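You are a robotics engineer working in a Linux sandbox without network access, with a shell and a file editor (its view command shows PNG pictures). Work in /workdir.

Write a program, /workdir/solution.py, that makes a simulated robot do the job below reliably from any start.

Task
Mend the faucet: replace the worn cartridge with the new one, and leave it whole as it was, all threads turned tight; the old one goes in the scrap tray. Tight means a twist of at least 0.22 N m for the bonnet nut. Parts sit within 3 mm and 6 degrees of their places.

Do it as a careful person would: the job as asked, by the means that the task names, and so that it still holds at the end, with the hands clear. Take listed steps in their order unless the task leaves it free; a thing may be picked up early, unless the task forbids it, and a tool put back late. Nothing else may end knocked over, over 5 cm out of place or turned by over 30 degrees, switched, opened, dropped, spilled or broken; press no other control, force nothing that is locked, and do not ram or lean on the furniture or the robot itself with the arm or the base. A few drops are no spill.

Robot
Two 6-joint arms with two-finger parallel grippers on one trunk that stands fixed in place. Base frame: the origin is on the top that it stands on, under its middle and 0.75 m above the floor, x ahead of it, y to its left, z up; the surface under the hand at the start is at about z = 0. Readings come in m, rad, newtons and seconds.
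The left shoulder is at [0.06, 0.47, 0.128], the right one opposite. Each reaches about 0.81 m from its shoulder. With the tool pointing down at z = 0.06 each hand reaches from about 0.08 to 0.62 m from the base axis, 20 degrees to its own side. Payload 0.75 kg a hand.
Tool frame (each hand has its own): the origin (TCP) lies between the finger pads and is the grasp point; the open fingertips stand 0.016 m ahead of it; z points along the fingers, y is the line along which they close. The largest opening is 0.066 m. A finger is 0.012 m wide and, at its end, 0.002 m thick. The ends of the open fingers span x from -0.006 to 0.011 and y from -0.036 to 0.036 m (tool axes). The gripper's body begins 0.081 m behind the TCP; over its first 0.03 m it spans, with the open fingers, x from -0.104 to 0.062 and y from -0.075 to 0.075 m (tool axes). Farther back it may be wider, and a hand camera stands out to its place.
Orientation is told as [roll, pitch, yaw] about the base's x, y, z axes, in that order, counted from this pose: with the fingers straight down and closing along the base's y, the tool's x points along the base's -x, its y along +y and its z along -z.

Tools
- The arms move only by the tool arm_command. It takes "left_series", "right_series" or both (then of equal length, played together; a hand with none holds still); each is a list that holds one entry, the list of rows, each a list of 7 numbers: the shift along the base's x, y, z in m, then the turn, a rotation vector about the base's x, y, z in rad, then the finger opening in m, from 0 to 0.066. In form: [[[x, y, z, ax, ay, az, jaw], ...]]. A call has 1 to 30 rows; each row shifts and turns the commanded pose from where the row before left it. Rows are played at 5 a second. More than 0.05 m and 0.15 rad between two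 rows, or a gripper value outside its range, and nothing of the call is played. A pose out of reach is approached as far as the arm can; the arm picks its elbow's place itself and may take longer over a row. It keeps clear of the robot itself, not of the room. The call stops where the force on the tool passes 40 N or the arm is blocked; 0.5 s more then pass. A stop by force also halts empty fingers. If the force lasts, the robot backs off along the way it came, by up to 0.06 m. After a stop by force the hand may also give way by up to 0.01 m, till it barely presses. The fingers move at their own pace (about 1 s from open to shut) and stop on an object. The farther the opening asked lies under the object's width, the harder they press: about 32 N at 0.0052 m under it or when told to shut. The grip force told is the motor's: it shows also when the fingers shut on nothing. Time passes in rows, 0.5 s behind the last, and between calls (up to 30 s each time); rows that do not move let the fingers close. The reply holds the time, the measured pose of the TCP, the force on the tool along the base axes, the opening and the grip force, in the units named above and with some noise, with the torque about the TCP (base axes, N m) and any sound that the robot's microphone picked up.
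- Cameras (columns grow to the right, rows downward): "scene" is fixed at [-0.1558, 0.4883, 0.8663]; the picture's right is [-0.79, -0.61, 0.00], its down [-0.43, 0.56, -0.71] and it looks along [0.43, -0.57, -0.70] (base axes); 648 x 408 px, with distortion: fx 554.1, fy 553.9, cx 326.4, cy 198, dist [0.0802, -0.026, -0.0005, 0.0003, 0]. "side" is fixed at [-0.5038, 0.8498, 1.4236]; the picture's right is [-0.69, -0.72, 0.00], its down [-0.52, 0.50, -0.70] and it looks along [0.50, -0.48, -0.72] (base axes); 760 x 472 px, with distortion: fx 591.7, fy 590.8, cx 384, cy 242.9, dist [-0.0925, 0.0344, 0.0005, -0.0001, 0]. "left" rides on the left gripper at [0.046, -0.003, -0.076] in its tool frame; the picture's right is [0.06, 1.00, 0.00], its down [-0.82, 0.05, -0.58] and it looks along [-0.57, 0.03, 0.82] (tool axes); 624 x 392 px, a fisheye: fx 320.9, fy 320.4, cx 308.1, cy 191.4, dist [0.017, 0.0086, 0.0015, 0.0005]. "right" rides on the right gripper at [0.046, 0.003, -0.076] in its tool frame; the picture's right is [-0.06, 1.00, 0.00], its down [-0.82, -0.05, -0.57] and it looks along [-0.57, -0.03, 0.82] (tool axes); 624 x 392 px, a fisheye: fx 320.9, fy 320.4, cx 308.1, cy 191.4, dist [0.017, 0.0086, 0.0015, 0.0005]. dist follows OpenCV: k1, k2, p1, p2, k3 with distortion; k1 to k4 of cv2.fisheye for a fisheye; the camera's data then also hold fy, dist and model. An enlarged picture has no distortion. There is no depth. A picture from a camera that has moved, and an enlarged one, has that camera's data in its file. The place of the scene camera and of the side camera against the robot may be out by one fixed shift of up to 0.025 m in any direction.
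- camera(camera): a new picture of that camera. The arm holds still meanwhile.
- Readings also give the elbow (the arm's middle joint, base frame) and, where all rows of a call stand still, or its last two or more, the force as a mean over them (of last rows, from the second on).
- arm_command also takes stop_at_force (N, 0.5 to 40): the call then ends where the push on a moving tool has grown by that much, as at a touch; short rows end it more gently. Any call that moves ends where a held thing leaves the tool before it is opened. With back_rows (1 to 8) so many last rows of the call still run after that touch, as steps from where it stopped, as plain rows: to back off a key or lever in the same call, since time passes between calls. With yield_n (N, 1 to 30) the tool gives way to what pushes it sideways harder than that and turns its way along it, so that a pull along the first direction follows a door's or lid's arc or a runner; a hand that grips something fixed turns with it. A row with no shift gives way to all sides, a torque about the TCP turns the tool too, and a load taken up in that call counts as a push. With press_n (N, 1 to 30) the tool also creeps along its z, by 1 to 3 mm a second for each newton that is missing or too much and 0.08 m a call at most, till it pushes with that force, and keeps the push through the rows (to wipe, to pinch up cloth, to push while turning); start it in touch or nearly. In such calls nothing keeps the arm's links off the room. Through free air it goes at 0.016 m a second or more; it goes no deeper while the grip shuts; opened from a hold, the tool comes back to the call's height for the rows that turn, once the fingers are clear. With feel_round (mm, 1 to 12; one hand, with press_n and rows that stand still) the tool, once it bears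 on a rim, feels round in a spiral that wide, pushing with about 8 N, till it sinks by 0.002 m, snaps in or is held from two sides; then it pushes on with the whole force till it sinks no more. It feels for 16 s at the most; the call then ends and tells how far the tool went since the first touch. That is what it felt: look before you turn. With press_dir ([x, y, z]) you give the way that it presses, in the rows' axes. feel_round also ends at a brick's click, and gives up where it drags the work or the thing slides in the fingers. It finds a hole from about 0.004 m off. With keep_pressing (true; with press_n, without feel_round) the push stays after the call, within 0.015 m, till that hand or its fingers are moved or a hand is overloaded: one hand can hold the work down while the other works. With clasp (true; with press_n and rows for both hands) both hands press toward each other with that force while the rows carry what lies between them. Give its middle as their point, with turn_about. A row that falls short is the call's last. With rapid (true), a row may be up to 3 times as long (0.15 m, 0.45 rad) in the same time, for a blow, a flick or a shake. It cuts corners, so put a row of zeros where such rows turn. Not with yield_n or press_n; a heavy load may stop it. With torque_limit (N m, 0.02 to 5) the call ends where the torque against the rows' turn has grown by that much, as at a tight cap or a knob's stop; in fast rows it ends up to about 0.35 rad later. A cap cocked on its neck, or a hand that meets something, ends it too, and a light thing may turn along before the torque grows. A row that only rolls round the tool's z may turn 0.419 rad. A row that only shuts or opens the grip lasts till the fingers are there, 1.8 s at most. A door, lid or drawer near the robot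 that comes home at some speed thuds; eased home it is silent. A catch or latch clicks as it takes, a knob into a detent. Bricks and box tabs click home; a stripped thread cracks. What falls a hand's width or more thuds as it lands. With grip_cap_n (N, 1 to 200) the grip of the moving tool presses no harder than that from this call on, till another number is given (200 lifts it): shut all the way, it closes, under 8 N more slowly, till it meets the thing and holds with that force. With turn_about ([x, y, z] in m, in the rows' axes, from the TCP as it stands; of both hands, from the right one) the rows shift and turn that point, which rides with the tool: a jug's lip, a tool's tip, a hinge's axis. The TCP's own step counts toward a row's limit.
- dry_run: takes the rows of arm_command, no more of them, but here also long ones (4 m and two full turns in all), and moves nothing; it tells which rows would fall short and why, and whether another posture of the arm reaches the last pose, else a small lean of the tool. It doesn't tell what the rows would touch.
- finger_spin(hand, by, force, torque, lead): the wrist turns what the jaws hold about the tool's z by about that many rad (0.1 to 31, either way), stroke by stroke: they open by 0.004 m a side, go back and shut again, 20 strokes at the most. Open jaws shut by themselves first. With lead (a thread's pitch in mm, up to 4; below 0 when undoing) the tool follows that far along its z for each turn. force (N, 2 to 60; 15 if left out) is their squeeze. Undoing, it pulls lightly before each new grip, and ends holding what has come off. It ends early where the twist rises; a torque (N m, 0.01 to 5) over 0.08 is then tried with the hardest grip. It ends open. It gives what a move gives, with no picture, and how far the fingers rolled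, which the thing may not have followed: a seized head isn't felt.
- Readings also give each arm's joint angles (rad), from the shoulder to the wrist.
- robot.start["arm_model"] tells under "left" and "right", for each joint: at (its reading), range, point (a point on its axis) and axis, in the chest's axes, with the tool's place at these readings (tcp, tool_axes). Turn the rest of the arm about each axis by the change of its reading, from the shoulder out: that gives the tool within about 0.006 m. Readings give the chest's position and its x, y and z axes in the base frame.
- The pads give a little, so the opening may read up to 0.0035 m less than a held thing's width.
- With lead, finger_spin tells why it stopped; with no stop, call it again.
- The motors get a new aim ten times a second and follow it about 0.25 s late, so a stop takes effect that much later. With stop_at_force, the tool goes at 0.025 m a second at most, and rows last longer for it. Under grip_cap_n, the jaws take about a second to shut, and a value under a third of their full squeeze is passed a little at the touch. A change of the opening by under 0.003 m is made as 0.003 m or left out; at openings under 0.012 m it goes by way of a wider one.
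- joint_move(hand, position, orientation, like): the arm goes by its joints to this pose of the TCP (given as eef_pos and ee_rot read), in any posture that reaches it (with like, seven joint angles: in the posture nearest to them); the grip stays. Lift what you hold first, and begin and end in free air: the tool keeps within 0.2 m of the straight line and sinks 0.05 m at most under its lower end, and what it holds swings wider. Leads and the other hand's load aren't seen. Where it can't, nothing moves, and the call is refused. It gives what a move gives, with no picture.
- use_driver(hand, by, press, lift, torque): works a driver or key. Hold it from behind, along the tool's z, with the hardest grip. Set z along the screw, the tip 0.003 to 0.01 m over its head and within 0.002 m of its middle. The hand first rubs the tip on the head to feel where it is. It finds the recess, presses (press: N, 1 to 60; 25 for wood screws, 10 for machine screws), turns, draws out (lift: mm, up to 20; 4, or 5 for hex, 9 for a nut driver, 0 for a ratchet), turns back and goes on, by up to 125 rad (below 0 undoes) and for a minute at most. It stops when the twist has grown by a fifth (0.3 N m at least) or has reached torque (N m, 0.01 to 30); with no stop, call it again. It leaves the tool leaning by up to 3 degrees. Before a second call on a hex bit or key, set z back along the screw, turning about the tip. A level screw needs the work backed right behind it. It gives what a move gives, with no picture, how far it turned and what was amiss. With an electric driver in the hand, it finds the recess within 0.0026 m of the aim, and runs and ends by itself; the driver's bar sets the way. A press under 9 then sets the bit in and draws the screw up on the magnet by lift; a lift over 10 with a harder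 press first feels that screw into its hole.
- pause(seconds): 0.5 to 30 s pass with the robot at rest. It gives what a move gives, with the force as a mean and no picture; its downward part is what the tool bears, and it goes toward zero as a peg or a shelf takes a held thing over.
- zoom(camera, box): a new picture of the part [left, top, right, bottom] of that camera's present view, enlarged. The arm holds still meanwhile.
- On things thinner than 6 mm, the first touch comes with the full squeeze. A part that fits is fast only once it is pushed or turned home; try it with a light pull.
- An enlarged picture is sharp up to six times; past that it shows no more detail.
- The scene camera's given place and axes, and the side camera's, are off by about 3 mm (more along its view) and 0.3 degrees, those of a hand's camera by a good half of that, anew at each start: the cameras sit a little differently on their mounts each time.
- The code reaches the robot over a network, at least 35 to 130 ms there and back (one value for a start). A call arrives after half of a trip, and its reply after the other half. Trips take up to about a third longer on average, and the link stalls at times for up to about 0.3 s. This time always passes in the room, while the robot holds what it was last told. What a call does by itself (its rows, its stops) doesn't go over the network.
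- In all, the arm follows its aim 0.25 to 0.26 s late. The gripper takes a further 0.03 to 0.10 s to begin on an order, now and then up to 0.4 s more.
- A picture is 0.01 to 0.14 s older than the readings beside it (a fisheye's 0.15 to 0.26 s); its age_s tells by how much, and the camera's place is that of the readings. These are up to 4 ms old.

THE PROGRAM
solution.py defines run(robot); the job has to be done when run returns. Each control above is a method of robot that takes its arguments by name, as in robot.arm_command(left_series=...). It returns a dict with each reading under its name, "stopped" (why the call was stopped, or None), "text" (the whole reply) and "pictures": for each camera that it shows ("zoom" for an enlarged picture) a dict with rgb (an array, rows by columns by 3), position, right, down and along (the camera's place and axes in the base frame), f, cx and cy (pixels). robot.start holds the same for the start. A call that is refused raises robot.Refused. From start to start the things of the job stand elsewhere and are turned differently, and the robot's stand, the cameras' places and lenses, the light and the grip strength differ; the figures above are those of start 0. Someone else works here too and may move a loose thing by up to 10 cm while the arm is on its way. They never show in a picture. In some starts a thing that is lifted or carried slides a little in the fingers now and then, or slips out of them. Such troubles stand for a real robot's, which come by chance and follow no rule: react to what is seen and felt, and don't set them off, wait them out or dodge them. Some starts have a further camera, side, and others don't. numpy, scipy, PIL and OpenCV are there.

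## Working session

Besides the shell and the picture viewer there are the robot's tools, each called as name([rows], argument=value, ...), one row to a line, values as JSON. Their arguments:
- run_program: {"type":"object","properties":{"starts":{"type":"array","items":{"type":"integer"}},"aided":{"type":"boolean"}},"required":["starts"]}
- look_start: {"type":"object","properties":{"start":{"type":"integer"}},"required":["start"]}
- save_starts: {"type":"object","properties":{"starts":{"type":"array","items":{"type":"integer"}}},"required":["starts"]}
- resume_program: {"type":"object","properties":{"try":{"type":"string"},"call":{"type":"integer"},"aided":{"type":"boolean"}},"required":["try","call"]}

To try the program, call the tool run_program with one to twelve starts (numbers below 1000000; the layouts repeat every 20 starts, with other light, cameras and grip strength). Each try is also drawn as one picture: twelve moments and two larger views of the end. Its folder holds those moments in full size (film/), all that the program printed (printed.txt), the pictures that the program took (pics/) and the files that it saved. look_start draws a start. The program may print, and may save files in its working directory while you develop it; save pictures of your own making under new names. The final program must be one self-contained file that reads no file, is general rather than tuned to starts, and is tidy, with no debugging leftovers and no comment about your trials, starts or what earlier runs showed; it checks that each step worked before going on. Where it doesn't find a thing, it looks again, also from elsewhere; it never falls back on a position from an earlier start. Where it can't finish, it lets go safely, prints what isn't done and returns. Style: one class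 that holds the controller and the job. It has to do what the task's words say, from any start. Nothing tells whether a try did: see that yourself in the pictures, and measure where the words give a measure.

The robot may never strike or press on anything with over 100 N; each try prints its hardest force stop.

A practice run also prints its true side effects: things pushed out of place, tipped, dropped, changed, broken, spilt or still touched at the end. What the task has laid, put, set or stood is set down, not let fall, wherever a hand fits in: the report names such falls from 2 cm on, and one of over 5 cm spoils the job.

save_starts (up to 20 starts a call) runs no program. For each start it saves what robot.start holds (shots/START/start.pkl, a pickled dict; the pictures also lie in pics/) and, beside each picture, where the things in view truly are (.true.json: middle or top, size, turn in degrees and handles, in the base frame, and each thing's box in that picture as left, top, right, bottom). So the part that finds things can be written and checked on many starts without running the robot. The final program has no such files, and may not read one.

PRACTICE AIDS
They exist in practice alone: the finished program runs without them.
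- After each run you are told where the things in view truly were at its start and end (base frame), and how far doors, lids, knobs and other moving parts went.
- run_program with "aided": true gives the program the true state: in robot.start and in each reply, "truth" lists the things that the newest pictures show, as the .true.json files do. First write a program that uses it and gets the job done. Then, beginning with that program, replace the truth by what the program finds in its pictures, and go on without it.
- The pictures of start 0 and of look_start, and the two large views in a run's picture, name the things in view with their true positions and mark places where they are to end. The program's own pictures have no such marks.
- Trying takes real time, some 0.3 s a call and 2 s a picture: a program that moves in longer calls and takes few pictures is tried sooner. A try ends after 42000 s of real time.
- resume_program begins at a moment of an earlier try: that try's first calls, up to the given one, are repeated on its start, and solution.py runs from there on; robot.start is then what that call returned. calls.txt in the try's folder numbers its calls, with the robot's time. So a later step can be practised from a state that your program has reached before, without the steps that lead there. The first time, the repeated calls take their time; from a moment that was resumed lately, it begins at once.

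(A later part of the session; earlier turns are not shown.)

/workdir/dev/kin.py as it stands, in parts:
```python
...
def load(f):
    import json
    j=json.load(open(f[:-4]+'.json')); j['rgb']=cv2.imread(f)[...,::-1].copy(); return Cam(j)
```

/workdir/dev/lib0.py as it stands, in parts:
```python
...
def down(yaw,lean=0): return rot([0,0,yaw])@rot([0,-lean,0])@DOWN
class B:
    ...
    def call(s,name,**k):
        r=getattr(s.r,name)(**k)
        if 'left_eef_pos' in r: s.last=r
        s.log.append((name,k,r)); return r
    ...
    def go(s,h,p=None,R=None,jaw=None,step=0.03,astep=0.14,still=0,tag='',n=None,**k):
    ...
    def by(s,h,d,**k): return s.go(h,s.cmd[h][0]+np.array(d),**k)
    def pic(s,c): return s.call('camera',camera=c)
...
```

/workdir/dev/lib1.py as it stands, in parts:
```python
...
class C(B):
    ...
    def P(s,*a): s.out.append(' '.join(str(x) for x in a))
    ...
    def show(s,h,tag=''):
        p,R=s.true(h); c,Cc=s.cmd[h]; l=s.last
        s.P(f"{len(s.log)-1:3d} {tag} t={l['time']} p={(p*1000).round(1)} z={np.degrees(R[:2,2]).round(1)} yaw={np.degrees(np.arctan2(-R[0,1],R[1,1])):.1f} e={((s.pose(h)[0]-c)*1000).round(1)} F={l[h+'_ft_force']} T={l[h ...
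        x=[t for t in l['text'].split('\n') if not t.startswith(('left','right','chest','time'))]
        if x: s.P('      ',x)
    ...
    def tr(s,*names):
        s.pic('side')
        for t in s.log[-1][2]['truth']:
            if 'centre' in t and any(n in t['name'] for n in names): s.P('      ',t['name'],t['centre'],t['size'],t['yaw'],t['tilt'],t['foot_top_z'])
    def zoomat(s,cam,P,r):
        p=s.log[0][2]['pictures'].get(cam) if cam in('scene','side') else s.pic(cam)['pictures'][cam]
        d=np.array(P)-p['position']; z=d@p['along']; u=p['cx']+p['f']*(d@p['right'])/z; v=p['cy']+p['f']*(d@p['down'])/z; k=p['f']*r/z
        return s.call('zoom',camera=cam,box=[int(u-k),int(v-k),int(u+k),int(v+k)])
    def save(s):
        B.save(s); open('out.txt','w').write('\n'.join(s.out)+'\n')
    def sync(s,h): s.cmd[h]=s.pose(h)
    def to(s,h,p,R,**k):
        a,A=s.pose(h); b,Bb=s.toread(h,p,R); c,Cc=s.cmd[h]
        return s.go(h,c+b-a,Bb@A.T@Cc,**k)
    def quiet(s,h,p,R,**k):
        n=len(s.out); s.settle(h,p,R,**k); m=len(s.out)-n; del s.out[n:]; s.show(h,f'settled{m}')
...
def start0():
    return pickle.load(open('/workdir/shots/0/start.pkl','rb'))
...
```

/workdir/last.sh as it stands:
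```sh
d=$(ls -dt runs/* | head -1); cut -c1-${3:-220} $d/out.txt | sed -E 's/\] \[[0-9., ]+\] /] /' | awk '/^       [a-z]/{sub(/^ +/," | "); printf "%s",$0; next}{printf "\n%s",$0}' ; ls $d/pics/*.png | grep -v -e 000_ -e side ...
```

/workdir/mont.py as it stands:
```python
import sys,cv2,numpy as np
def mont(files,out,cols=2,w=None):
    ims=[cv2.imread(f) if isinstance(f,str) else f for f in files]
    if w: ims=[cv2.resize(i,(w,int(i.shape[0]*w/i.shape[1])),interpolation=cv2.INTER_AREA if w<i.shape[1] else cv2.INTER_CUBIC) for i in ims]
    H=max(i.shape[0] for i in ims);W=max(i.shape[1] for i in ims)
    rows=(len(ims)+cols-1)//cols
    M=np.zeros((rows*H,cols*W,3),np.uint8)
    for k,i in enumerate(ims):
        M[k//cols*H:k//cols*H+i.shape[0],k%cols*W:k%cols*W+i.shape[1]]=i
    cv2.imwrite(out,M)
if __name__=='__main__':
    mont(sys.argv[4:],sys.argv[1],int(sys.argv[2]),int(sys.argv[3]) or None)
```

View /workdir/start0/pics/000_scene.png

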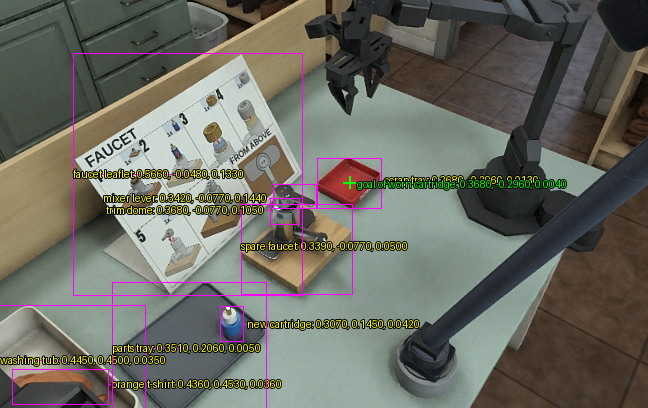

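View /workdir/dev/tmpl.png

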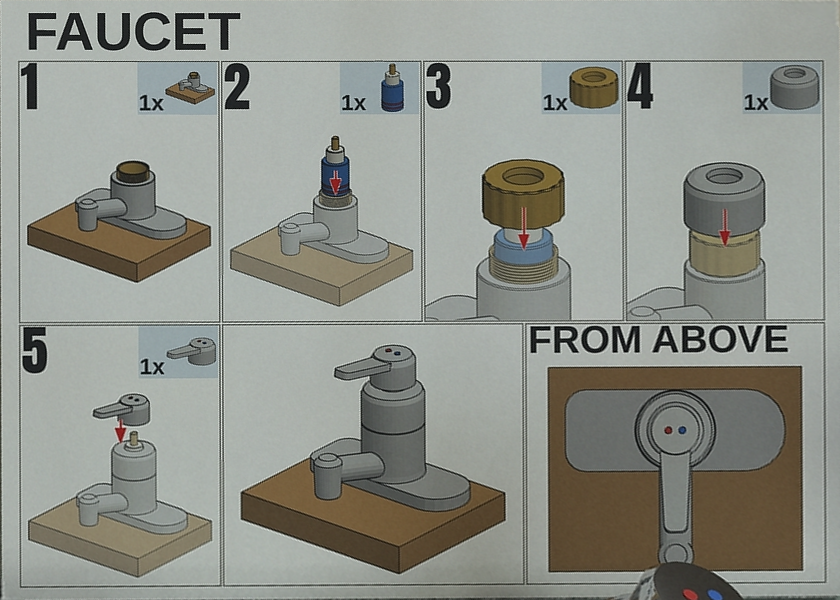

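```bash
cd /workdir; ls runs/009_start0/pics/*.png runs/008_start0/pics/*.png runs/010_start0/pics/*.png runs/005_start0/pics/*.png | grep -v side | xargs -n 8; tail -30 runs/009_start0/out.txt | cut -c1-220
```

```text
runs/005_start0/pics/000_left.png runs/005_start0/pics/000_right.png runs/005_start0/pics/000_scene.png runs/005_start0/pics/015_right.png runs/005_start0/pics/016_zoom.png runs/005_start0/pics/018_right.png runs/005_start0/pics/032_zoom.png runs/005_start0/pics/033_right.png
runs/005_start0/pics/054_right.png runs/005_start0/pics/061_right.png runs/005_start0/pics/062_zoom.png runs/005_start0/pics/074_right.png runs/005_start0/pics/076_right.png runs/005_start0/pics/087_zoom.png runs/005_start0/pics/088_right.png runs/008_start0/pics/128_right.png
runs/008_start0/pics/130_zoom.png runs/008_start0/pics/133_zoom.png runs/008_start0/pics/141_zoom.png runs/008_start0/pics/149_zoom.png runs/008_start0/pics/157_zoom.png runs/008_start0/pics/162_right.png runs/009_start0/pics/226_zoom.png runs/009_start0/pics/229_right.png
runs/009_start0/pics/230_zoom.png runs/009_start0/pics/251_right.png runs/009_start0/pics/252_zoom.png runs/009_start0/pics/261_right.png runs/009_start0/pics/263_zoom.png runs/009_start0/pics/281_zoom.png runs/009_start0/pics/282_right.png runs/010_start0/pics/283_right.png
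runs/010_start0/pics/380_right.png runs/010_start0/pics/392_right.png runs/010_start0/pics/393_zoom.png
       bonnet nut [0.251, -0.281, 0.012] [0.049, 0.049, 0.024] -59.0 0 [0.0, 0.024]
114  t=203.1 p=[367.8 -76.7 183.7] z=[0.4 0.2] yaw=-0.0 e=[-0.2 -2.8 -7. ] F=[-7.9, -9.4, -4.3] T=[0.17, -0.07, 0.0] o=0.066 g=0.0 st=None
114 settled0 t=203.1 p=[367.8 -76.7 183.7] z=[0.4 0.2] yaw=-0.0 e=[-0.2 -2.8 -7. ] F=[-7.9, -9.4, -4.3] T=[0.17, -0.07, 0.0] o=0.066 g=0.0 st=None
117  t=204.8 p=[367.6 -75.4 139.9] z=[0.3 0.4] yaw=0.1 e=[-0.5 -1.3 -4.1] F=[4.1, 3.3, 3.9] T=[-0.23, 0.11, 0.02] o=0.066 g=0.0 st=None
124 desc t=210.3 p=[367.1 -77.1 121.7] z=[-0.2  0.1] yaw=0.1 e=[-3.4  0.2 -1.4] F=[1.5, 1.6, 4.0] T=[-0.19, 0.09, 0.02] o=0.066 g=0.0 st=None
126 shut t=211.8 p=[369.4 -78.6 120.5] z=[ 0. -0.] yaw=-0.5 e=[-1.1 -1.3 -2.6] F=[1.7, 0.2, 6.0] T=[0.15, -0.01, 0.0] o=0.0337 g=31.9 st=None
128 pull t=212.7 p=[369.4 -78.6 120.6] z=[ 0. -0.] yaw=-0.5 e=[-1.1 -1.3 -6.5] F=[-2.7, -3.4, -3.7] T=[0.4, -0.21, 0.0] o=0.0337 g=31.8 st=None
       spare faucet [0.339, -0.08, 0.05] [0.18, 0.149, 0.1] -91.0 0 [0.0, 0.1]
       worn cartridge [0.368, -0.079, 0.104] [0.035, 0.035, 0.076] -91.0 1 [0.066, 0.142]
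130 pull t=213.5 p=[369.1 -79.1 121. ] z=[-0.4 -0.4] yaw=-0.5 e=[ -1.4  -1.8 -10.1] F=[-4.5, -6.3, -7.7] T=[0.36, -0.16, 0.0] o=0.0337 g=31.3 st=None
       spare faucet [0.339, -0.08, 0.05] [0.18, 0.149, 0.1] -91.0 0 [0.0, 0.1]
       worn cartridge [0.368, -0.08, 0.105] [0.035, 0.035, 0.076] -91.0 1 [0.066, 0.143]
132 pull t=214.4 p=[368.8 -79.2 121.1] z=[-0.6 -0.8] yaw=-0.6 e=[ -1.7  -1.9 -13.9] F=[-6.6, -8.2, -11.1] T=[0.43, -0.27, -0.03] o=0.0333 g=31.5 st=None
       spare faucet [0.339, -0.08, 0.05] [0.18, 0.149, 0.1] -91.0 0 [0.0, 0.1]
       worn cartridge [0.368, -0.081, 0.105] [0.035, 0.035, 0.076] -91.0 1 [0.066, 0.144]
134 pull t=215.2 p=[368.7 -79.5 122.9] z=[-0.9 -1.1] yaw=-0.6 e=[ -1.8  -2.2 -16.1] F=[-5.9, -8.2, -13.9] T=[0.42, -0.19, -0.03] o=0.0333 g=31.6 st=None
       spare faucet [0.339, -0.08, 0.05] [0.18, 0.149, 0.1] -91.0 0 [0.0, 0.1]
       worn cartridge [0.368, -0.081, 0.107] [0.035, 0.035, 0.076] -91.0 2 [0.068, 0.145]
136 pull t=216.1 p=[368.7 -79.6 126.8] z=[-1.  -1.3] yaw=-0.7 e=[ -1.8  -2.2 -16.2] F=[-7.7, -10.2, -12.8] T=[0.32, -0.15, -0.03] o=0.0333 g=31.3 st=None
       spare faucet [0.339, -0.08, 0.05] [0.18, 0.149, 0.1] -91.0 0 [0.0, 0.1]
       worn cartridge [0.368, -0.081, 0.111] [0.035, 0.035, 0.076] -91.0 2 [0.072, 0.149]
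138 pull t=216.9 p=[368.9 -79.3 138.9] z=[-1.1 -1.5] yaw=-0.7 e=[ -1.6  -1.9 -16.1] F=[-9.8, -11.3, -12.0] T=[0.21, -0.08, -0.02] o=0.0333 g=32.0 st=None
       spare faucet [0.339, -0.08, 0.05] [0.18, 0.149, 0.1] -91.0 0 [0.0, 0.1]
       worn cartridge [0.368, -0.081, 0.123] [0.035, 0.035, 0.076] -91.0 2 [0.084, 0.161]
140 pull t=217.8 p=[369.3 -78.8 150.8] z=[-1.1 -1.5] yaw=-0.8 e=[ -1.1  -1.3 -16.2] F=[-9.0, -10.9, -9.9] T=[0.18, -0.05, -0.03] o=0.0333 g=31.6 st=None
       spare faucet [0.339, -0.08, 0.05] [0.18, 0.149, 0.1] -91.0 0 [0.0, 0.1]
       worn cartridge [0.368, -0.08, 0.135] [0.035, 0.035, 0.076] -91.0 2 [0.096, 0.174]
142 pull t=218.7 p=[370.2 -77.  166.4] z=[-0.7 -1. ] yaw=-1.0 e=[ -0.1   0.5 -12.6] F=[-4.9, -5.9, -3.9] T=[0.15, -0.14, 0.0] o=0.0333 g=31.8 st=None
       spare faucet [0.339, -0.08, 0.05] [0.18, 0.149, 0.1] -91.0 0 [0.0, 0.1]
       worn cartridge [0.369, -0.078, 0.15] [0.035, 0.035, 0.076] -92.0 1 [0.112, 0.189]
```

```bash
cd /workdir; python3 mont.py m1.png 3 600 runs/005_start0/pics/015_right.png runs/005_start0/pics/018_right.png runs/005_start0/pics/033_right.png runs/005_start0/pics/054_right.png runs/005_start0/pics/061_right.png runs/005_start0/pics/076_right.png runs/009_start0/pics/229_right.png runs/009_start0/pics/251_right.png runs/009_start0/pics/261_right.png runs/009_start0/pics/282_right.png runs/010_start0/pics/380_right.png runs/010_start0/pics/392_right.png
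```

```text
(no output)
```

View /workdir/m1.png

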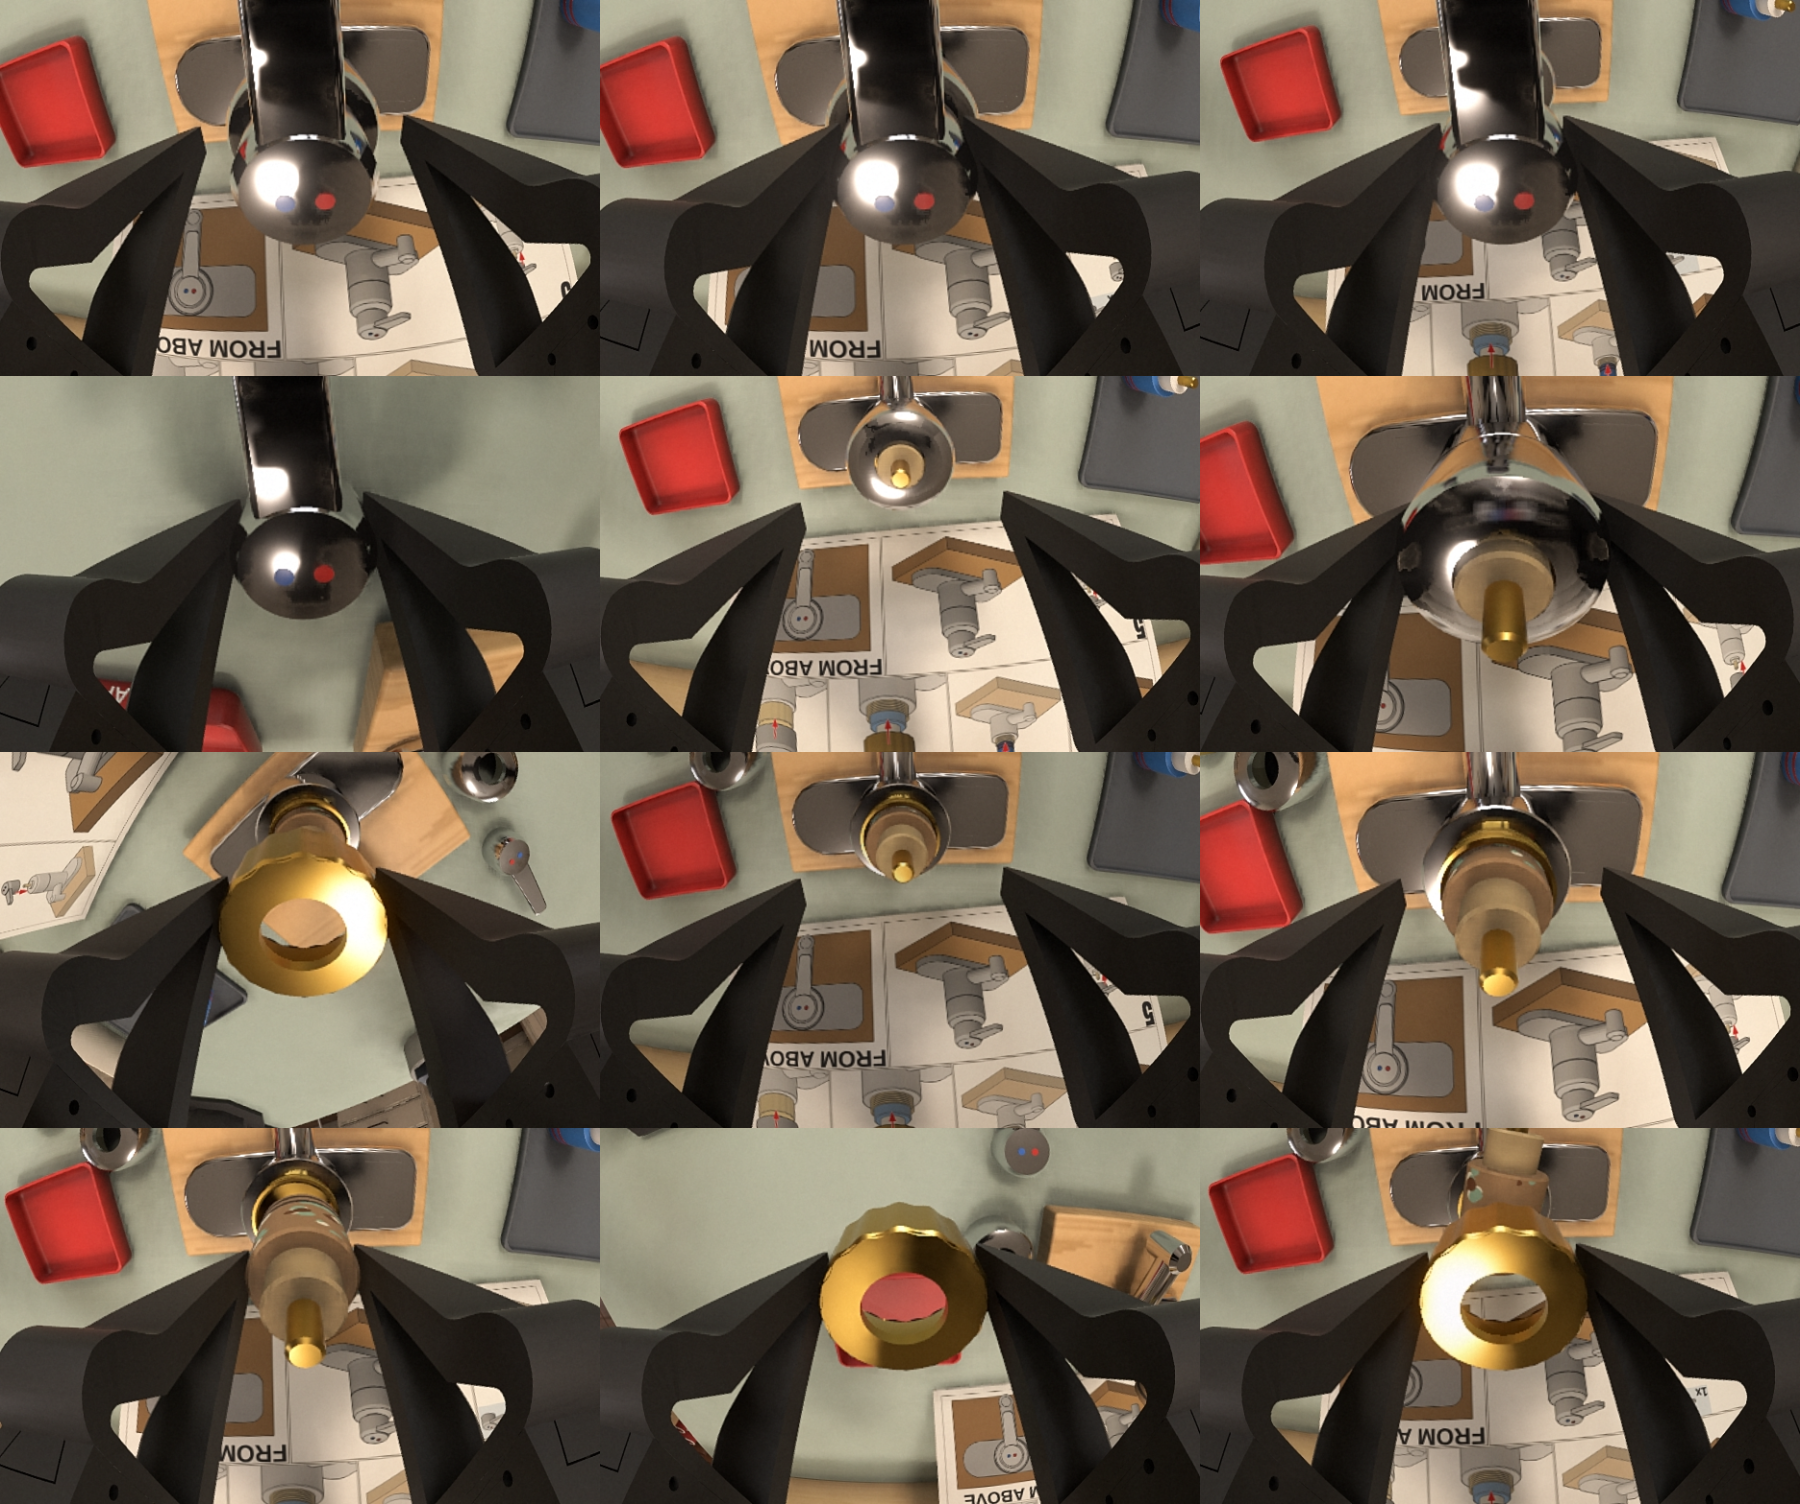

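```bash
cd /workdir; cat > dev/e8.py <<'E'
def run(robot):
    st=start0()
    b=C(robot,{'right':[0.02382, -0.00226, -0.00578, -0.04435, -0.01315, 0.0395]},st); h='right'; b.jaw[h]=0.0
    b.cmd=pickle.load(open('/workdir/runs/009_start0/cmds.pkl','rb'))[-1]
    b.log[0]=('start',{},st)
    F=np.array([0.3692,-0.079,0.002]); Z=lambda z,F=F:F+[0,0,z]
    look=lambda:b.zoomat('scene',[.358,-.057,.12],.06)
    try:
        R=down(0)
        for d in ([0,0],[.002,0],[0,-.002]):
            G=F+[*d,0]
            b.to(h,Z(.168,G),R,step=.01); del b.out[-1]
            b.desc(h,G,.156,R,verbose=False); b.P('       d',d);b.tr('worn','spare'); b.pic(h)
            r=b.call('arm_command',right_series=[[[0,0,0,0,0,0,0]]*10],press_n=8,feel_round=4); b.sync(h); b.show(h,'feel'); b.tr('worn','spare'); b.pic(h); look()
            b.go(h,n=1,tag='still')
            b.by(h,[0,0,.012]);b.tr('worn','spare')
            b.to(h,Z(.17),R,step=.01); b.tr('worn','spare')
    finally: b.save()
E
cat dev/lib0.py dev/lib1.py dev/e8.py > solution.py
```

```text
(no output)
```

resume_program(try="009_start0", call=247, aided=true)

```text
start 0: the program ran to its end; ended at 267 s after 47 calls; force stops 0; side effects: worn cartridge is still touched; picture: runs/011_start0/film.png
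truly, at the start (base frame, m): spare faucet middle [0.339, -0.077, 0.05], turned -90.0 degrees; new cartridge middle [0.307, 0.145, 0.042], turned 156.0 degrees; trim dome middle [0.368, -0.077, 0.105], turned -90.0 degrees; mixer lever middle [0.342, -0.077, 0.144], turned -90.0 degrees; scrap tray top [0.368, -0.296, 0.004], turned -90.0 degrees; orange t-shirt middle [0.436, 0.453, 0.036], its own corners (two of the hem, then the upper outer ends) [[0.44, 0.374, 0.005], [0.432, 0.446, 0.005], [0.534, 0.502, 0.005], [0.359, 0.398, 0.005]], the middle of its top edge [0.459, 0.537, 0.009], 21% lying open; washing tub middle [0.445, 0.45, 0.035], turned -90.0 degrees; scrap tray middle [0.368, -0.296, 0.013], turned -90.0 degrees; faucet leaflet middle [0.566, -0.048, 0.133], turned -87.0 degrees; parts tray middle [0.351, 0.206, 0.005], turned -94.0 degrees
truly, at the end (base frame, m): spare faucet middle [0.339, -0.08, 0.05], turned -91.0 degrees; new cartridge middle [0.307, 0.145, 0.042], turned 156.0 degrees; trim dome middle [0.306, -0.21, 0.017], turned -88.0 degrees; bonnet nut middle [0.251, -0.281, 0.012], turned -57.0 degrees; mixer lever middle [0.195, -0.196, 0.018], turned -88.0 degrees; worn cartridge middle [0.369, -0.079, 0.163], turned -91.0 degrees; scrap tray top [0.368, -0.296, 0.004], turned -90.0 degrees; faucet leaflet middle [0.566, -0.048, 0.133], turned -87.0 degrees; orange t-shirt middle [0.436, 0.453, 0.036], its own corners (two of the hem, then the upper outer ends) [[0.44, 0.374, 0.005], [0.432, 0.446, 0.005], [0.534, 0.502, 0.005], [0.359, 0.398, 0.005]], the middle of its top edge [0.459, 0.537, 0.009], 21% lying open; washing tub middle [0.445, 0.45, 0.035], turned -90.0 degrees; scrap tray middle [0.368, -0.296, 0.013], turned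 -90.0 degrees; parts tray middle [0.351, 0.206, 0.005], turned -94.0 degrees
```

```bash
cd /workdir; ./last.sh 3 500 330
```

```text
bash: ./last.sh: Permission denied
```

View /workdir/m1.png

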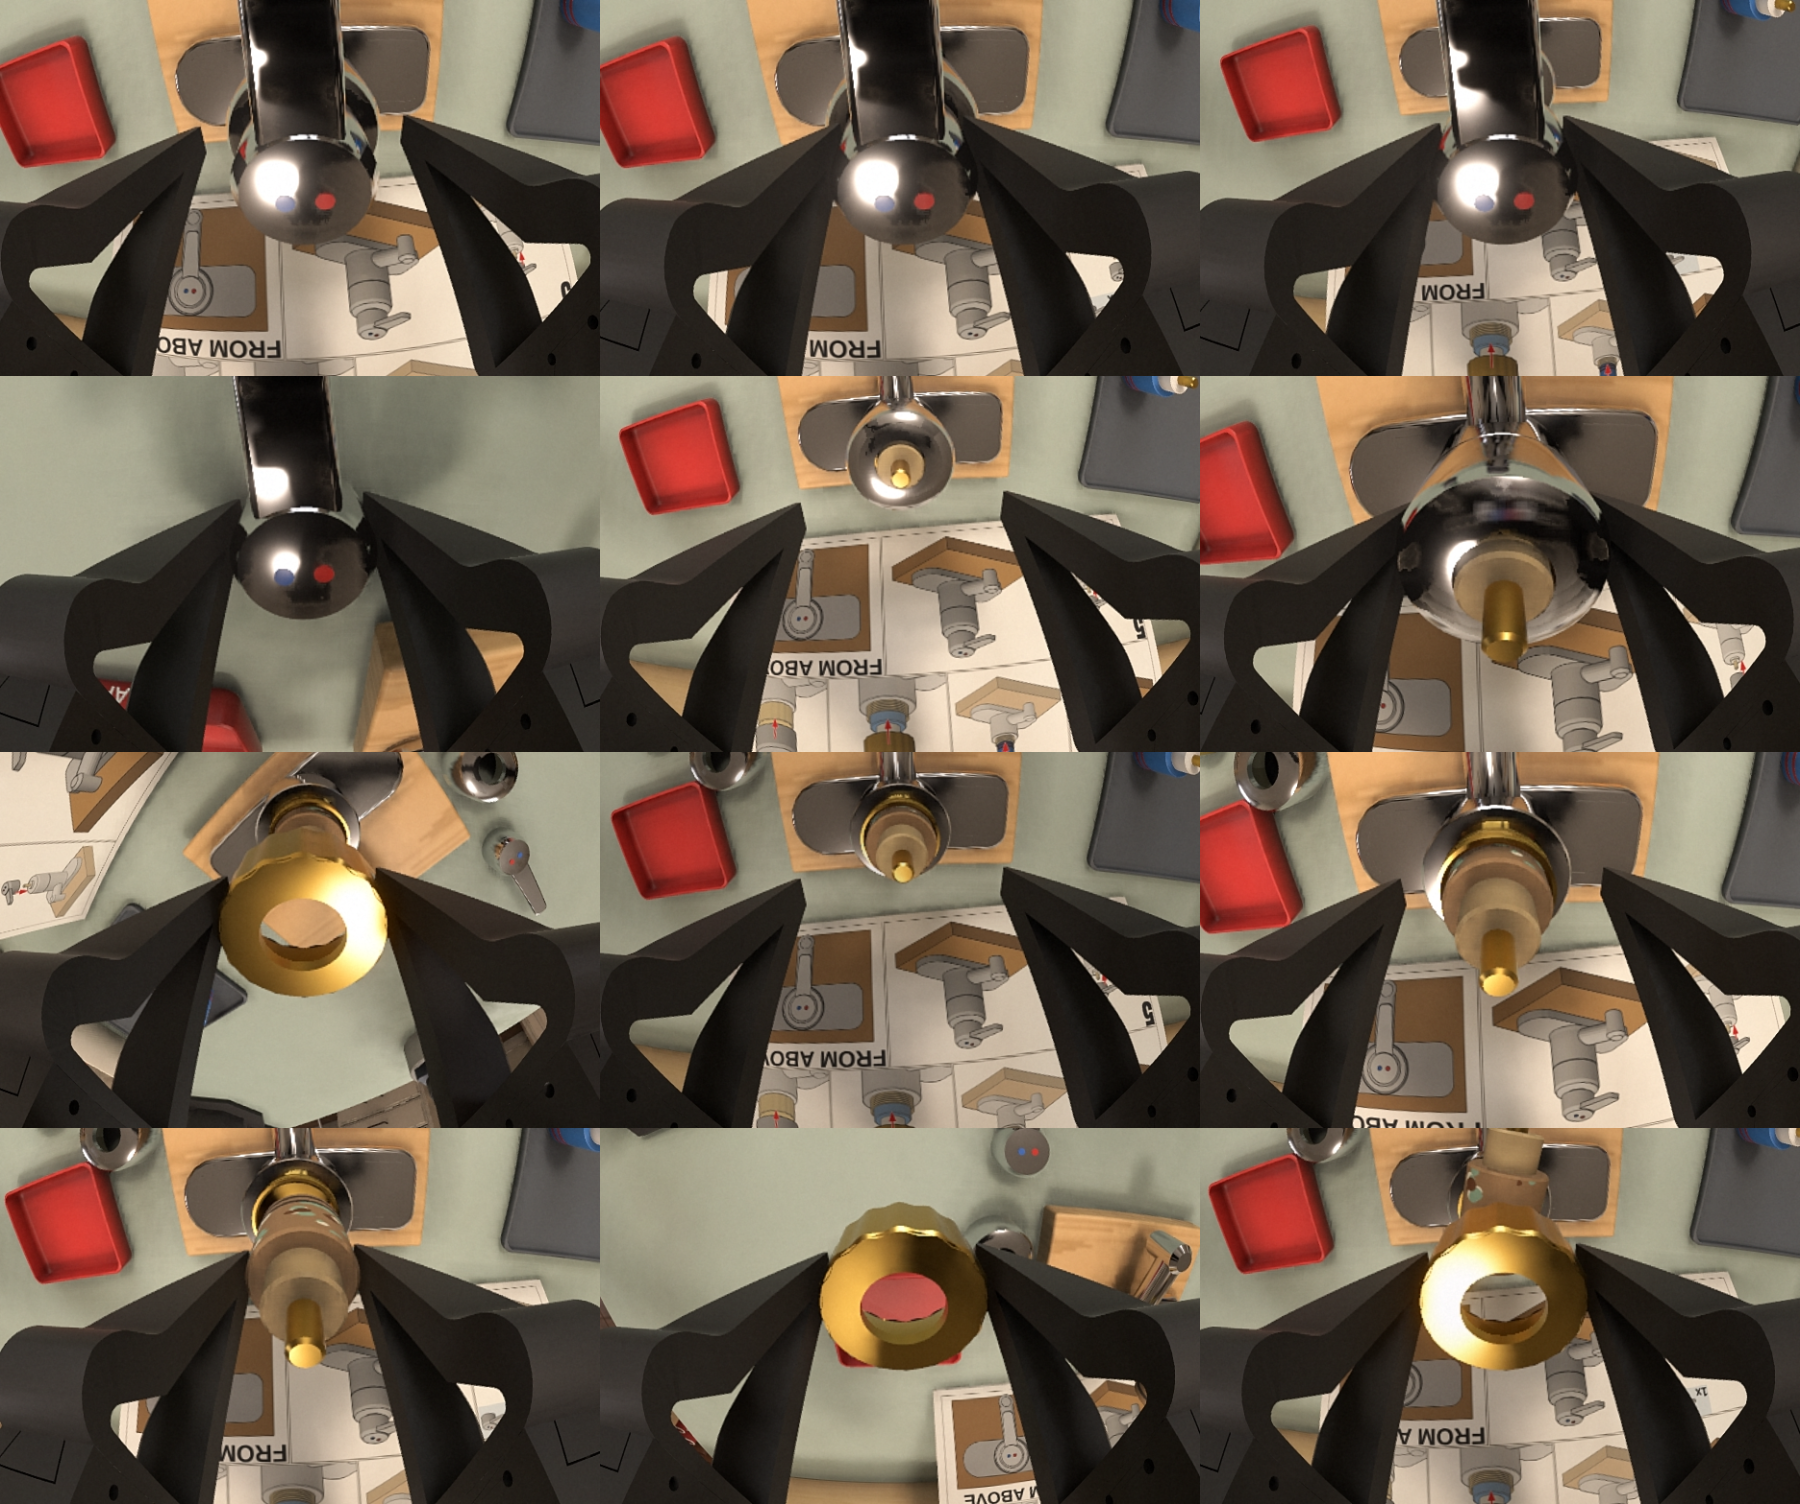

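```bash
cd /workdir; bash last.sh 3 420 330
```

```text
  4 desc t=222.2 p=[369.4 -79.7 158.1] z=[0.  0.1] yaw=-0.1 e=[ -1.5   2.7 -17.1] F=[10.5, 12.8, 2.7] T=[-0.12, 0.16, -0.02] o=0.0333 g=31.7 st=None | d [0, 0] | spare faucet [0.339, -0.08, 0.05] -91.0 0 [0.0, 0.1] | worn cartridge [0.371, -0.08, 0.142] -90.0 1 [0.104, 0.18]
  7 feel t=230.1 p=[368.2 -79.4 143.8] z=[1.1 1.2] yaw=0.3 e=[0. 0. 0.] F=[2.2, 3.5, 3.7] T=[-0.18, -0.01, 0.02] o=0.0333 g=32.1 st=stopped in row 10 (right hand): it sank and bears again, or is held from two sides; the commanded pose is now the measured one
       ['the right tool went since the first touch: [0.0008, -0.0001, -0.0067]', 'stopped in row 10 (right hand): it sank and bears again, or is held from two sides; the commanded pose is now the measured one'] | spare faucet [0.339, -0.08, 0.05] -91.0 0 [0.0, 0.1] | worn cartridge [0.369, -0.08, 0.128] -90.0 1 [0.089, 0.166]
 11 still t=231.2 p=[368.2 -79.4 143.9] z=[1.1 1.2] yaw=0.3 e=[0.  0.  0.1] F=[3.8, 3.9, 2.5] T=[-0.3, 0.1, 0.06] o=0.0333 g=32.1 st=None
 12  t=231.9 p=[367.7 -80.5 150.2] z=[0.8 0.9] yaw=0.3 e=[-0.6 -1.  -5.6] F=[-7.4, -10.0, -9.1] T=[0.23, -0.19, -0.03] o=0.0333 g=32.2 st=None | spare faucet [0.339, -0.08, 0.05] -91.0 0 [0.0, 0.1] | worn cartridge [0.369, -0.081, 0.135] -90.0 1 [0.097, 0.173]
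 14  t=233.2 p=[368.7 -79.2 179.2] z=[0.4 0.2] yaw=0.3 e=[-1.1 -1.2  1.5] F=[-8.7, -10.0, -5.1] T=[0.18, -0.11, -0.02] o=0.0333 g=32.2 st=None | spare faucet [0.339, -0.08, 0.05] -91.0 0 [0.0, 0.1] | worn cartridge [0.37, -0.08, 0.163] -90.0 1 [0.124, 0.202]
 21 desc t=238.0 p=[371.6 -80.1 156.2] z=[-0.2 -0.3] yaw=-0.2 e=[ 1.4 -1.6  2.8] F=[4.4, 5.3, 3.1] T=[-0.09, 0.22, 0.03] o=0.0333 g=32.2 st=None | d [0.002, 0] | spare faucet [0.339, -0.08, 0.05] -91.0 0 [0.0, 0.1] | worn cartridge [0.373, -0.081, 0.14] -90.0 2 [0.101, 0.179]
 24 feel t=250.3 p=[367.6 -77.9 145.3] z=[ 0.3 -0.3] yaw=-0.8 e=[0. 0. 0.] F=[3.5, 5.0, 4.2] T=[-0.13, 0.02, -0.02] o=0.0337 g=32.0 st=stopped in row 10 (right hand): it sank and bears again, or is held from two sides; the commanded pose is now the measured one
       ['the right tool went since the first touch: [-0.004, 0.0024, -0.0094]', 'stopped in row 10 (right hand): it sank and bears again, or is held from two sides; the commanded pose is now the measured one'] | spare faucet [0.339, -0.08, 0.05] -91.0 0 [0.0, 0.1] | worn cartridge [0.368, -0.079, 0.13] -91.0 2 [0.091, 0.168]
 28 still t=251.4 p=[367.6 -77.9 145.3] z=[ 0.3 -0.3] yaw=-0.8 e=[0. 0. 0.] F=[3.6, 4.0, 3.3] T=[-0.27, 0.09, -0.01] o=0.0337 g=32.3 st=None
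 29  t=252.2 p=[367.  -78.7 151.1] z=[ 0.2 -0.5] yaw=-0.7 e=[-0.6 -0.7 -6.2] F=[-7.4, -7.7, -8.3] T=[0.14, -0.19, -0.02] o=0.0337 g=32.3 st=None | spare faucet [0.339, -0.08, 0.05] -91.0 0 [0.0, 0.1] | worn cartridge [0.368, -0.08, 0.136] -91.0 2 [0.097, 0.175]
 31  t=253.4 p=[368.5 -77.4 178.8] z=[0.5 0. ] yaw=-0.4 e=[-1.2  0.9  0.5] F=[-8.1, -9.9, -4.6] T=[0.12, -0.2, -0.05] o=0.0337 g=32.1 st=None | spare faucet [0.339, -0.08, 0.05] -91.0 0 [0.0, 0.1] | worn cartridge [0.37, -0.078, 0.163] -91.0 1 [0.124, 0.201]
 36 desc t=256.7 p=[369.3 -81.6 154.3] z=[-0.5 -0.3] yaw=0.0 e=[ 1.1  0.8 -6.9] F=[8.2, 11.2, 1.8] T=[-0.22, 0.15, 0.05] o=0.0337 g=32.5 st=None | d [0, -0.002] | spare faucet [0.339, -0.08, 0.05] -91.0 0 [0.0, 0.1] | worn cartridge [0.37, -0.083, 0.139] -90.0 2 [0.1, 0.177]
 39 feel t=264.4 p=[365.6 -80.8 147.4] z=[1.  1.7] yaw=0.7 e=[0. 0. 0.] F=[3.7, 2.7, 3.2] T=[-0.27, 0.16, -0.02] o=0.0337 g=32.5 st=stopped in row 10 (right hand): it sank and bears again, or is held from two sides; the commanded pose is now the measured one
       ['the right tool went since the first touch: [-0.0038, 0.0007, -0.0062]', 'stopped in row 10 (right hand): it sank and bears again, or is held from two sides; the commanded pose is now the measured one'] | spare faucet [0.339, -0.08, 0.05] -91.0 0 [0.0, 0.1] | worn cartridge [0.367, -0.081, 0.132] -90.0 3 [0.093, 0.171]
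 43 still t=265.4 p=[365.6 -80.8 147.4] z=[1.  1.8] yaw=0.7 e=[0. 0. 0.] F=[2.7, 3.8, 2.9] T=[-0.32, 0.13, 0.01] o=0.0337 g=31.5 st=None
 44  t=266.2 p=[364.9 -81.5 154.3] z=[0.7 1.5] yaw=0.7 e=[-0.7 -0.7 -5.1] F=[-4.8, -4.5, -4.3] T=[0.13, -0.13, 0.0] o=0.0337 g=32.3 st=None | spare faucet [0.339, -0.08, 0.05] -91.0 0 [0.0, 0.1] | worn cartridge [0.366, -0.082, 0.139] -90.0 3 [0.1, 0.178]
 46  t=267.2 p=[367.7 -78.4 178.7] z=[0.4 0.9] yaw=0.0 e=[-2.2 -0.1  1.6] F=[-7.4, -10.0, -4.6] T=[0.19, -0.07, 0.02] o=0.0337 g=32.0 st=None | spare faucet [0.339, -0.08, 0.05] -91.0 0 [0.0, 0.1] | worn cartridge [0.369, -0.079, 0.163] -91.0 2 [0.124, 0.202]
```

```bash
cd /workdir; sed -n '245,262p' runs/011_start0/calls.txt | cut -c1-150
cat > dev/e9.py <<'E'
def run(robot):
    st=start0()
    b=C(robot,{'right':[0.02382, -0.00226, -0.00578, -0.04435, -0.01315, 0.0395]},st); h='right'; b.jaw[h]=0.0
    b.log[0]=('start',{},st)
    F=np.array([0.368,-0.0795,0.002]); Z=lambda z,F=F:F+[0,0,z]
    look=lambda:b.zoomat('scene',[.358,-.057,.12],.06)
    def still(n,tag,**k):
        r=b.call('arm_command',right_series=[[[0,0,0,0,0,0,b.jaw[h]]]*n],**k); b.sync(h); b.show(h,tag)
    try:
        R=down(0)
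        still(10,'press',press_n=10); b.tr('worn','spare')
        still(10,'press',press_n=10); b.tr('worn','spare')
        still(10,'press',press_n=20); b.tr('worn','spare'); look()
        b.go(h,jaw=.066,n=1,tag='open'); b.tr('worn','spare'); b.to(h,Z(.18),R); b.tr('worn','spare')
        P=np.array([0.2512,-0.28,0.002])
        b.to(h,Z(.18,P),R); b.to(h,Z(.05,P),R); b.desc(h,P,.021,R,verbose=False)
        b.go(h,jaw=0,n=1,tag='shut'); b.to(h,Z(.18,P),R);  b.tr('nut'); b.pic(h)
        b.to(h,Z(.185),R); b.quiet(h,Z(.178),R); b.tr('nut','spare');b.pic(h); look()
        b.desc(h,F,.135,R,verbose=False); b.tr('nut','spare');b.pic(h); look()
        still(10,'feel',press_n=8,feel_round=4); b.tr('nut','spare');b.pic(h); look()
        still(10,'feel',press_n=8,feel_round=4); b.tr('nut','spare');b.pic(h); look()
    finally: b.save()
E
cat dev/lib0.py dev/lib1.py dev/e9.py > solution.py
```

```text
245 218.7 s camera
246 218.8 s zoom
247 219.0 s camera
248 219.8 s arm_command
249 220.6 s arm_command
250 221.4 s arm_command
251 222.2 s arm_command
252 222.2 s camera
253 222.3 s camera
254 230.1 s arm_command
255 230.2 s camera
256 230.3 s camera
257 230.4 s zoom
258 231.2 s arm_command
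259 231.9 s arm_command
260 232.0 s camera
261 233.2 s arm_command
262 233.3 s camera
```

resume_program(try="011_start0", call=254, aided=true)

```text
start 0: the program ran to its end; ended at 306 s after 69 calls; force stops 0; side effects: bonnet nut is still touched; picture: runs/012_start0/film.png
truly, at the start (base frame, m): spare faucet middle [0.339, -0.077, 0.05], turned -90.0 degrees; new cartridge middle [0.307, 0.145, 0.042], turned 156.0 degrees; trim dome middle [0.368, -0.077, 0.105], turned -90.0 degrees; mixer lever middle [0.342, -0.077, 0.144], turned -90.0 degrees; scrap tray top [0.368, -0.296, 0.004], turned -90.0 degrees; orange t-shirt middle [0.436, 0.453, 0.036], its own corners (two of the hem, then the upper outer ends) [[0.44, 0.374, 0.005], [0.432, 0.446, 0.005], [0.534, 0.502, 0.005], [0.359, 0.398, 0.005]], the middle of its top edge [0.459, 0.537, 0.009], 21% lying open; washing tub middle [0.445, 0.45, 0.035], turned -90.0 degrees; scrap tray middle [0.368, -0.296, 0.013], turned -90.0 degrees; faucet leaflet middle [0.566, -0.048, 0.133], turned -87.0 degrees; parts tray middle [0.351, 0.206, 0.005], turned -94.0 degrees
truly, at the end (base frame, m): spare faucet middle [0.339, -0.08, 0.05], turned -91.0 degrees; new cartridge middle [0.307, 0.145, 0.042], turned 156.0 degrees; trim dome middle [0.306, -0.21, 0.017], turned -88.0 degrees; bonnet nut middle [0.368, -0.08, 0.108], turned -58.0 degrees; mixer lever middle [0.195, -0.196, 0.018], turned -88.0 degrees; worn cartridge middle [0.369, -0.08, 0.105], turned -90.0 degrees; scrap tray top [0.368, -0.296, 0.004], turned -90.0 degrees; faucet leaflet middle [0.566, -0.048, 0.133], turned -87.0 degrees; orange t-shirt middle [0.436, 0.453, 0.036], its own corners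 (two of the hem, then the upper outer ends) [[0.44, 0.374, 0.005], [0.432, 0.446, 0.005], [0.534, 0.502, 0.005], [0.359, 0.398, 0.005]], the middle of its top edge [0.459, 0.537, 0.009], 21% lying open; scrap tray middle [0.368, -0.296, 0.013], turned -90.0 degrees; washing tub middle [0.445, 0.45, 0.035], turned -90.0 degrees; parts tray middle [0.351, 0.206, 0.005], turned -94.0 degrees
```

```bash
cd /workdir; bash last.sh 5 320 330
```

```text
  1 press t=232.7 p=[367.8 -79.9 143.2] z=[1.4 1.7] yaw=0.3 e=[0. 0. 0.] F=[-4.8, -6.3, 6.4] T=[0.1, -0.07, -0.03] o=0.0333 g=31.6 st=None | spare faucet [0.339, -0.08, 0.05] -91.0 0 [0.0, 0.1] | worn cartridge [0.369, -0.08, 0.127] -90.0 1 [0.089, 0.166]
  3 press t=235.4 p=[368.  -79.9 141.7] z=[1.5 1.7] yaw=0.3 e=[0. 0. 0.] F=[-1.3, -2.4, 12.4] T=[-0.31, 0.21, 0.0] o=0.0333 g=32.5 st=None | spare faucet [0.339, -0.08, 0.05] -91.0 0 [0.0, 0.1] | worn cartridge [0.369, -0.08, 0.126] -90.0 1 [0.087, 0.164]
  5 press t=238.1 p=[367.9 -79.4 120.7] z=[1.6 1.8] yaw=0.2 e=[0. 0. 0.] F=[-3.2, -6.0, 19.9] T=[-0.55, 0.29, -0.01] o=0.0337 g=32.0 st=None | spare faucet [0.339, -0.08, 0.05] -91.0 0 [0.0, 0.1] | worn cartridge [0.369, -0.08, 0.105] -90.0 1 [0.066, 0.143]
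  8 open t=239.4 p=[368.2 -75.3 110.2] z=[1.6 2.3] yaw=1.1 e=[  0.4   4.  -10.5] F=[0.2, 1.5, 2.5] T=[0.24, -0.09, 0.0] o=0.066 g=0.0 st=None | spare faucet [0.339, -0.08, 0.05] -91.0 0 [0.0, 0.1] | worn cartridge [0.369, -0.08, 0.105] -90.0 1 [0.066, 0.143]
 10  t=240.7 p=[368.7 -80.7 177. ] z=[-0.4 -0.5] yaw=-0.3 e=[  1.1   2.8 -15.5] F=[-8.8, -9.5, -3.9] T=[0.17, -0.07, -0.01] o=0.066 g=0.0 st=None | spare faucet [0.339, -0.08, 0.05] -91.0 0 [0.0, 0.1] | worn cartridge [0.369, -0.08, 0.105] -90.0 1 [0.066, 0.143]
 12  t=243.0 p=[ 251.4 -276.9  185.1] z=[-0.2 -0.3] yaw=-0.3 e=[  1.3   5.8 -12.4] F=[4.8, 4.9, 1.9] T=[0.05, -0.07, -0.02] o=0.066 g=0.0 st=None
 13  t=244.6 p=[ 250.8 -282.7   58.3] z=[0.6 0.5] yaw=0.2 e=[ 0.8  3.2 -6.2] F=[0.6, 0.5, 4.4] T=[-0.16, 0.11, 0.03] o=0.066 g=0.2 st=None
 25 desc t=254.0 p=[ 250.2 -280.4   21.9] z=[-0.1 -0.1] yaw=0.2 e=[-0.2  1.7 -8.6] F=[0.5, 0.4, 3.6] T=[-0.12, 0.17, -0.02] o=0.066 g=0.0 st=None
 26 shut t=255.7 p=[ 250.3 -280.3   21.8] z=[-0.1  0. ] yaw=0.2 e=[-0.1  1.8 -8.7] F=[1.6, 1.9, 6.2] T=[-0.31, 0.26, 0.01] o=0.0476 g=32.0 st=None
 27  t=257.5 p=[ 249.6 -281.1  169.8] z=[-0.8 -1. ] yaw=-0.3 e=[ -1.8   0.7 -20.9] F=[0.8, -0.8, -6.1] T=[0.07, -0.21, 0.0] o=0.0476 g=31.9 st=None | bonnet nut [0.251, -0.281, 0.16] -57.0 1 [0.148, 0.173]
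 30  t=259.8 p=[370.6 -79.7 190.5] z=[0.1 0.1] yaw=-0.3 e=[  0.8   0.5 -17.4] F=[-7.2, -9.4, -4.9] T=[0.06, -0.15, 0.02] o=0.0476 g=31.8 st=None
 35 settled5 t=263.9 p=[368.1 -79.3 179.7] z=[-0.1 -0.2] yaw=0.0 e=[ -0.8   5.4 -30.8] F=[-0.3, 0.8, -6.1] T=[0.21, -0.05, -0.02] o=0.0476 g=31.4 st=None | spare faucet [0.339, -0.08, 0.05] -91.0 0 [0.0, 0.1] | bonnet nut [0.372, -0.08, 0.168] -57.0 0 [0.156, 0.18]
 58 desc t=280.0 p=[367.  -79.2 136.8] z=[-0.2  0.1] yaw=0.4 e=[  0.5   3.1 -13.9] F=[-0.7, -0.6, 1.1] T=[-0.21, 0.04, 0.01] o=0.0476 g=32.3 st=None | spare faucet [0.339, -0.08, 0.05] -91.0 0 [0.0, 0.1] | bonnet nut [0.37, -0.08, 0.125] -57.0 0 [0.113, 0.137]
 62 feel t=288.3 p=[366.3 -79.3 119.1] z=[-0.4 -0.2] yaw=0.1 e=[0. 0. 0.] F=[4.2, 4.7, 4.4] T=[-0.09, 0.02, 0.01] o=0.0476 g=31.4 st=stopped in row 10 (right hand): it sank and bears again, or is held from two sides; the commanded pose is now the measured one
       ['the right tool went since the first touch: [-0.0005, -0.0004, -0.0041]', 'stopped in row 10 (right hand): it sank and bears again, or is held from two sides; the commanded pose is now the measured one'] | spare faucet [0.339, -0.08, 0.05] -91.0 0 [0.0, 0.1] | bonnet nut [0.368, -0.08, 0.108] -56.0 0 [0.096, 0.12]
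 66 feel t=305.8 p=[366.  -79.6 115.8] z=[0.8 0.6] yaw=-1.7 e=[0. 0. 0.] F=[10.1, 6.6, 10.7] T=[-0.33, 0.19, 0.08] o=0.0476 g=32.2 st=None
       ['the right tool went since the first touch: [0.0, 0.0, -0.0034]'] | spare faucet [0.339, -0.08, 0.05] -91.0 0 [0.0, 0.1] | bonnet nut [0.368, -0.08, 0.108] -58.0 0 [0.096, 0.12]
```

```bash
cd /workdir; tail -9 runs/012_start0/calls.txt | cut -c1-150; python - <<'E'
import pickle
st=pickle.load(open('shots/0/start.pkl','rb')); print(st['arm_model']['right']['range'])
E
cat > dev/e10.py <<'E'
def run(robot):
    st=start0()
    b=C(robot,{'right':[0.02382, -0.00226, -0.00578, -0.04435, -0.01315, 0.0395]},st); h='right'; b.jaw[h]=0.0
    b.log[0]=('start',{},st)
    F=np.array([0.3665,-0.0795,0.002]); Z=lambda z,F=F:F+[0,0,z]
    look=lambda:b.zoomat('scene',[.358,-.057,.12],.06)
    def still(n,tag,**k):
        r=b.call('arm_command',right_series=[[[0,0,0,0,0,0,b.jaw[h]]]*n],**k); b.sync(h); b.show(h,tag)
    try:
        b.roll(h,-1.5,dz=-.0005,press_n=4,torque_limit=.25); b.sync(h); b.tr('nut','spare')
        for i in range(7):
            b.go(h,jaw=.066,n=1,tag='open'); del b.out[-1]
            b.roll(h,3.0); 
            b.quiet(h,Z(.116-i*.001),down(1.5))
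            b.go(h,jaw=0,n=1,tag='shut'); 
            r=b.roll(h,-3.0,dz=-.001,torque_limit=.25); b.tr('nut','spare')
            if r['stopped']: b.sync(h); break
        look()
    finally: b.save()
E
cat dev/lib0.py dev/lib1.py dev/e10.py > solution.py
```

```text
315 280.3 s zoom
316 288.3 s arm_command
317 288.4 s camera
318 288.5 s camera
319 288.6 s zoom
320 305.8 s arm_command
321 305.9 s camera
322 306.0 s camera
323 306.0 s zoom
[[-3.05433, 3.05433], [-1.81514, 1.22173], [0.0, 0.0], [0.03491, 3.10669], [-3.05433, 3.05433], [-1.8326, 2.19911], [-3.05433, 3.05433]]
```

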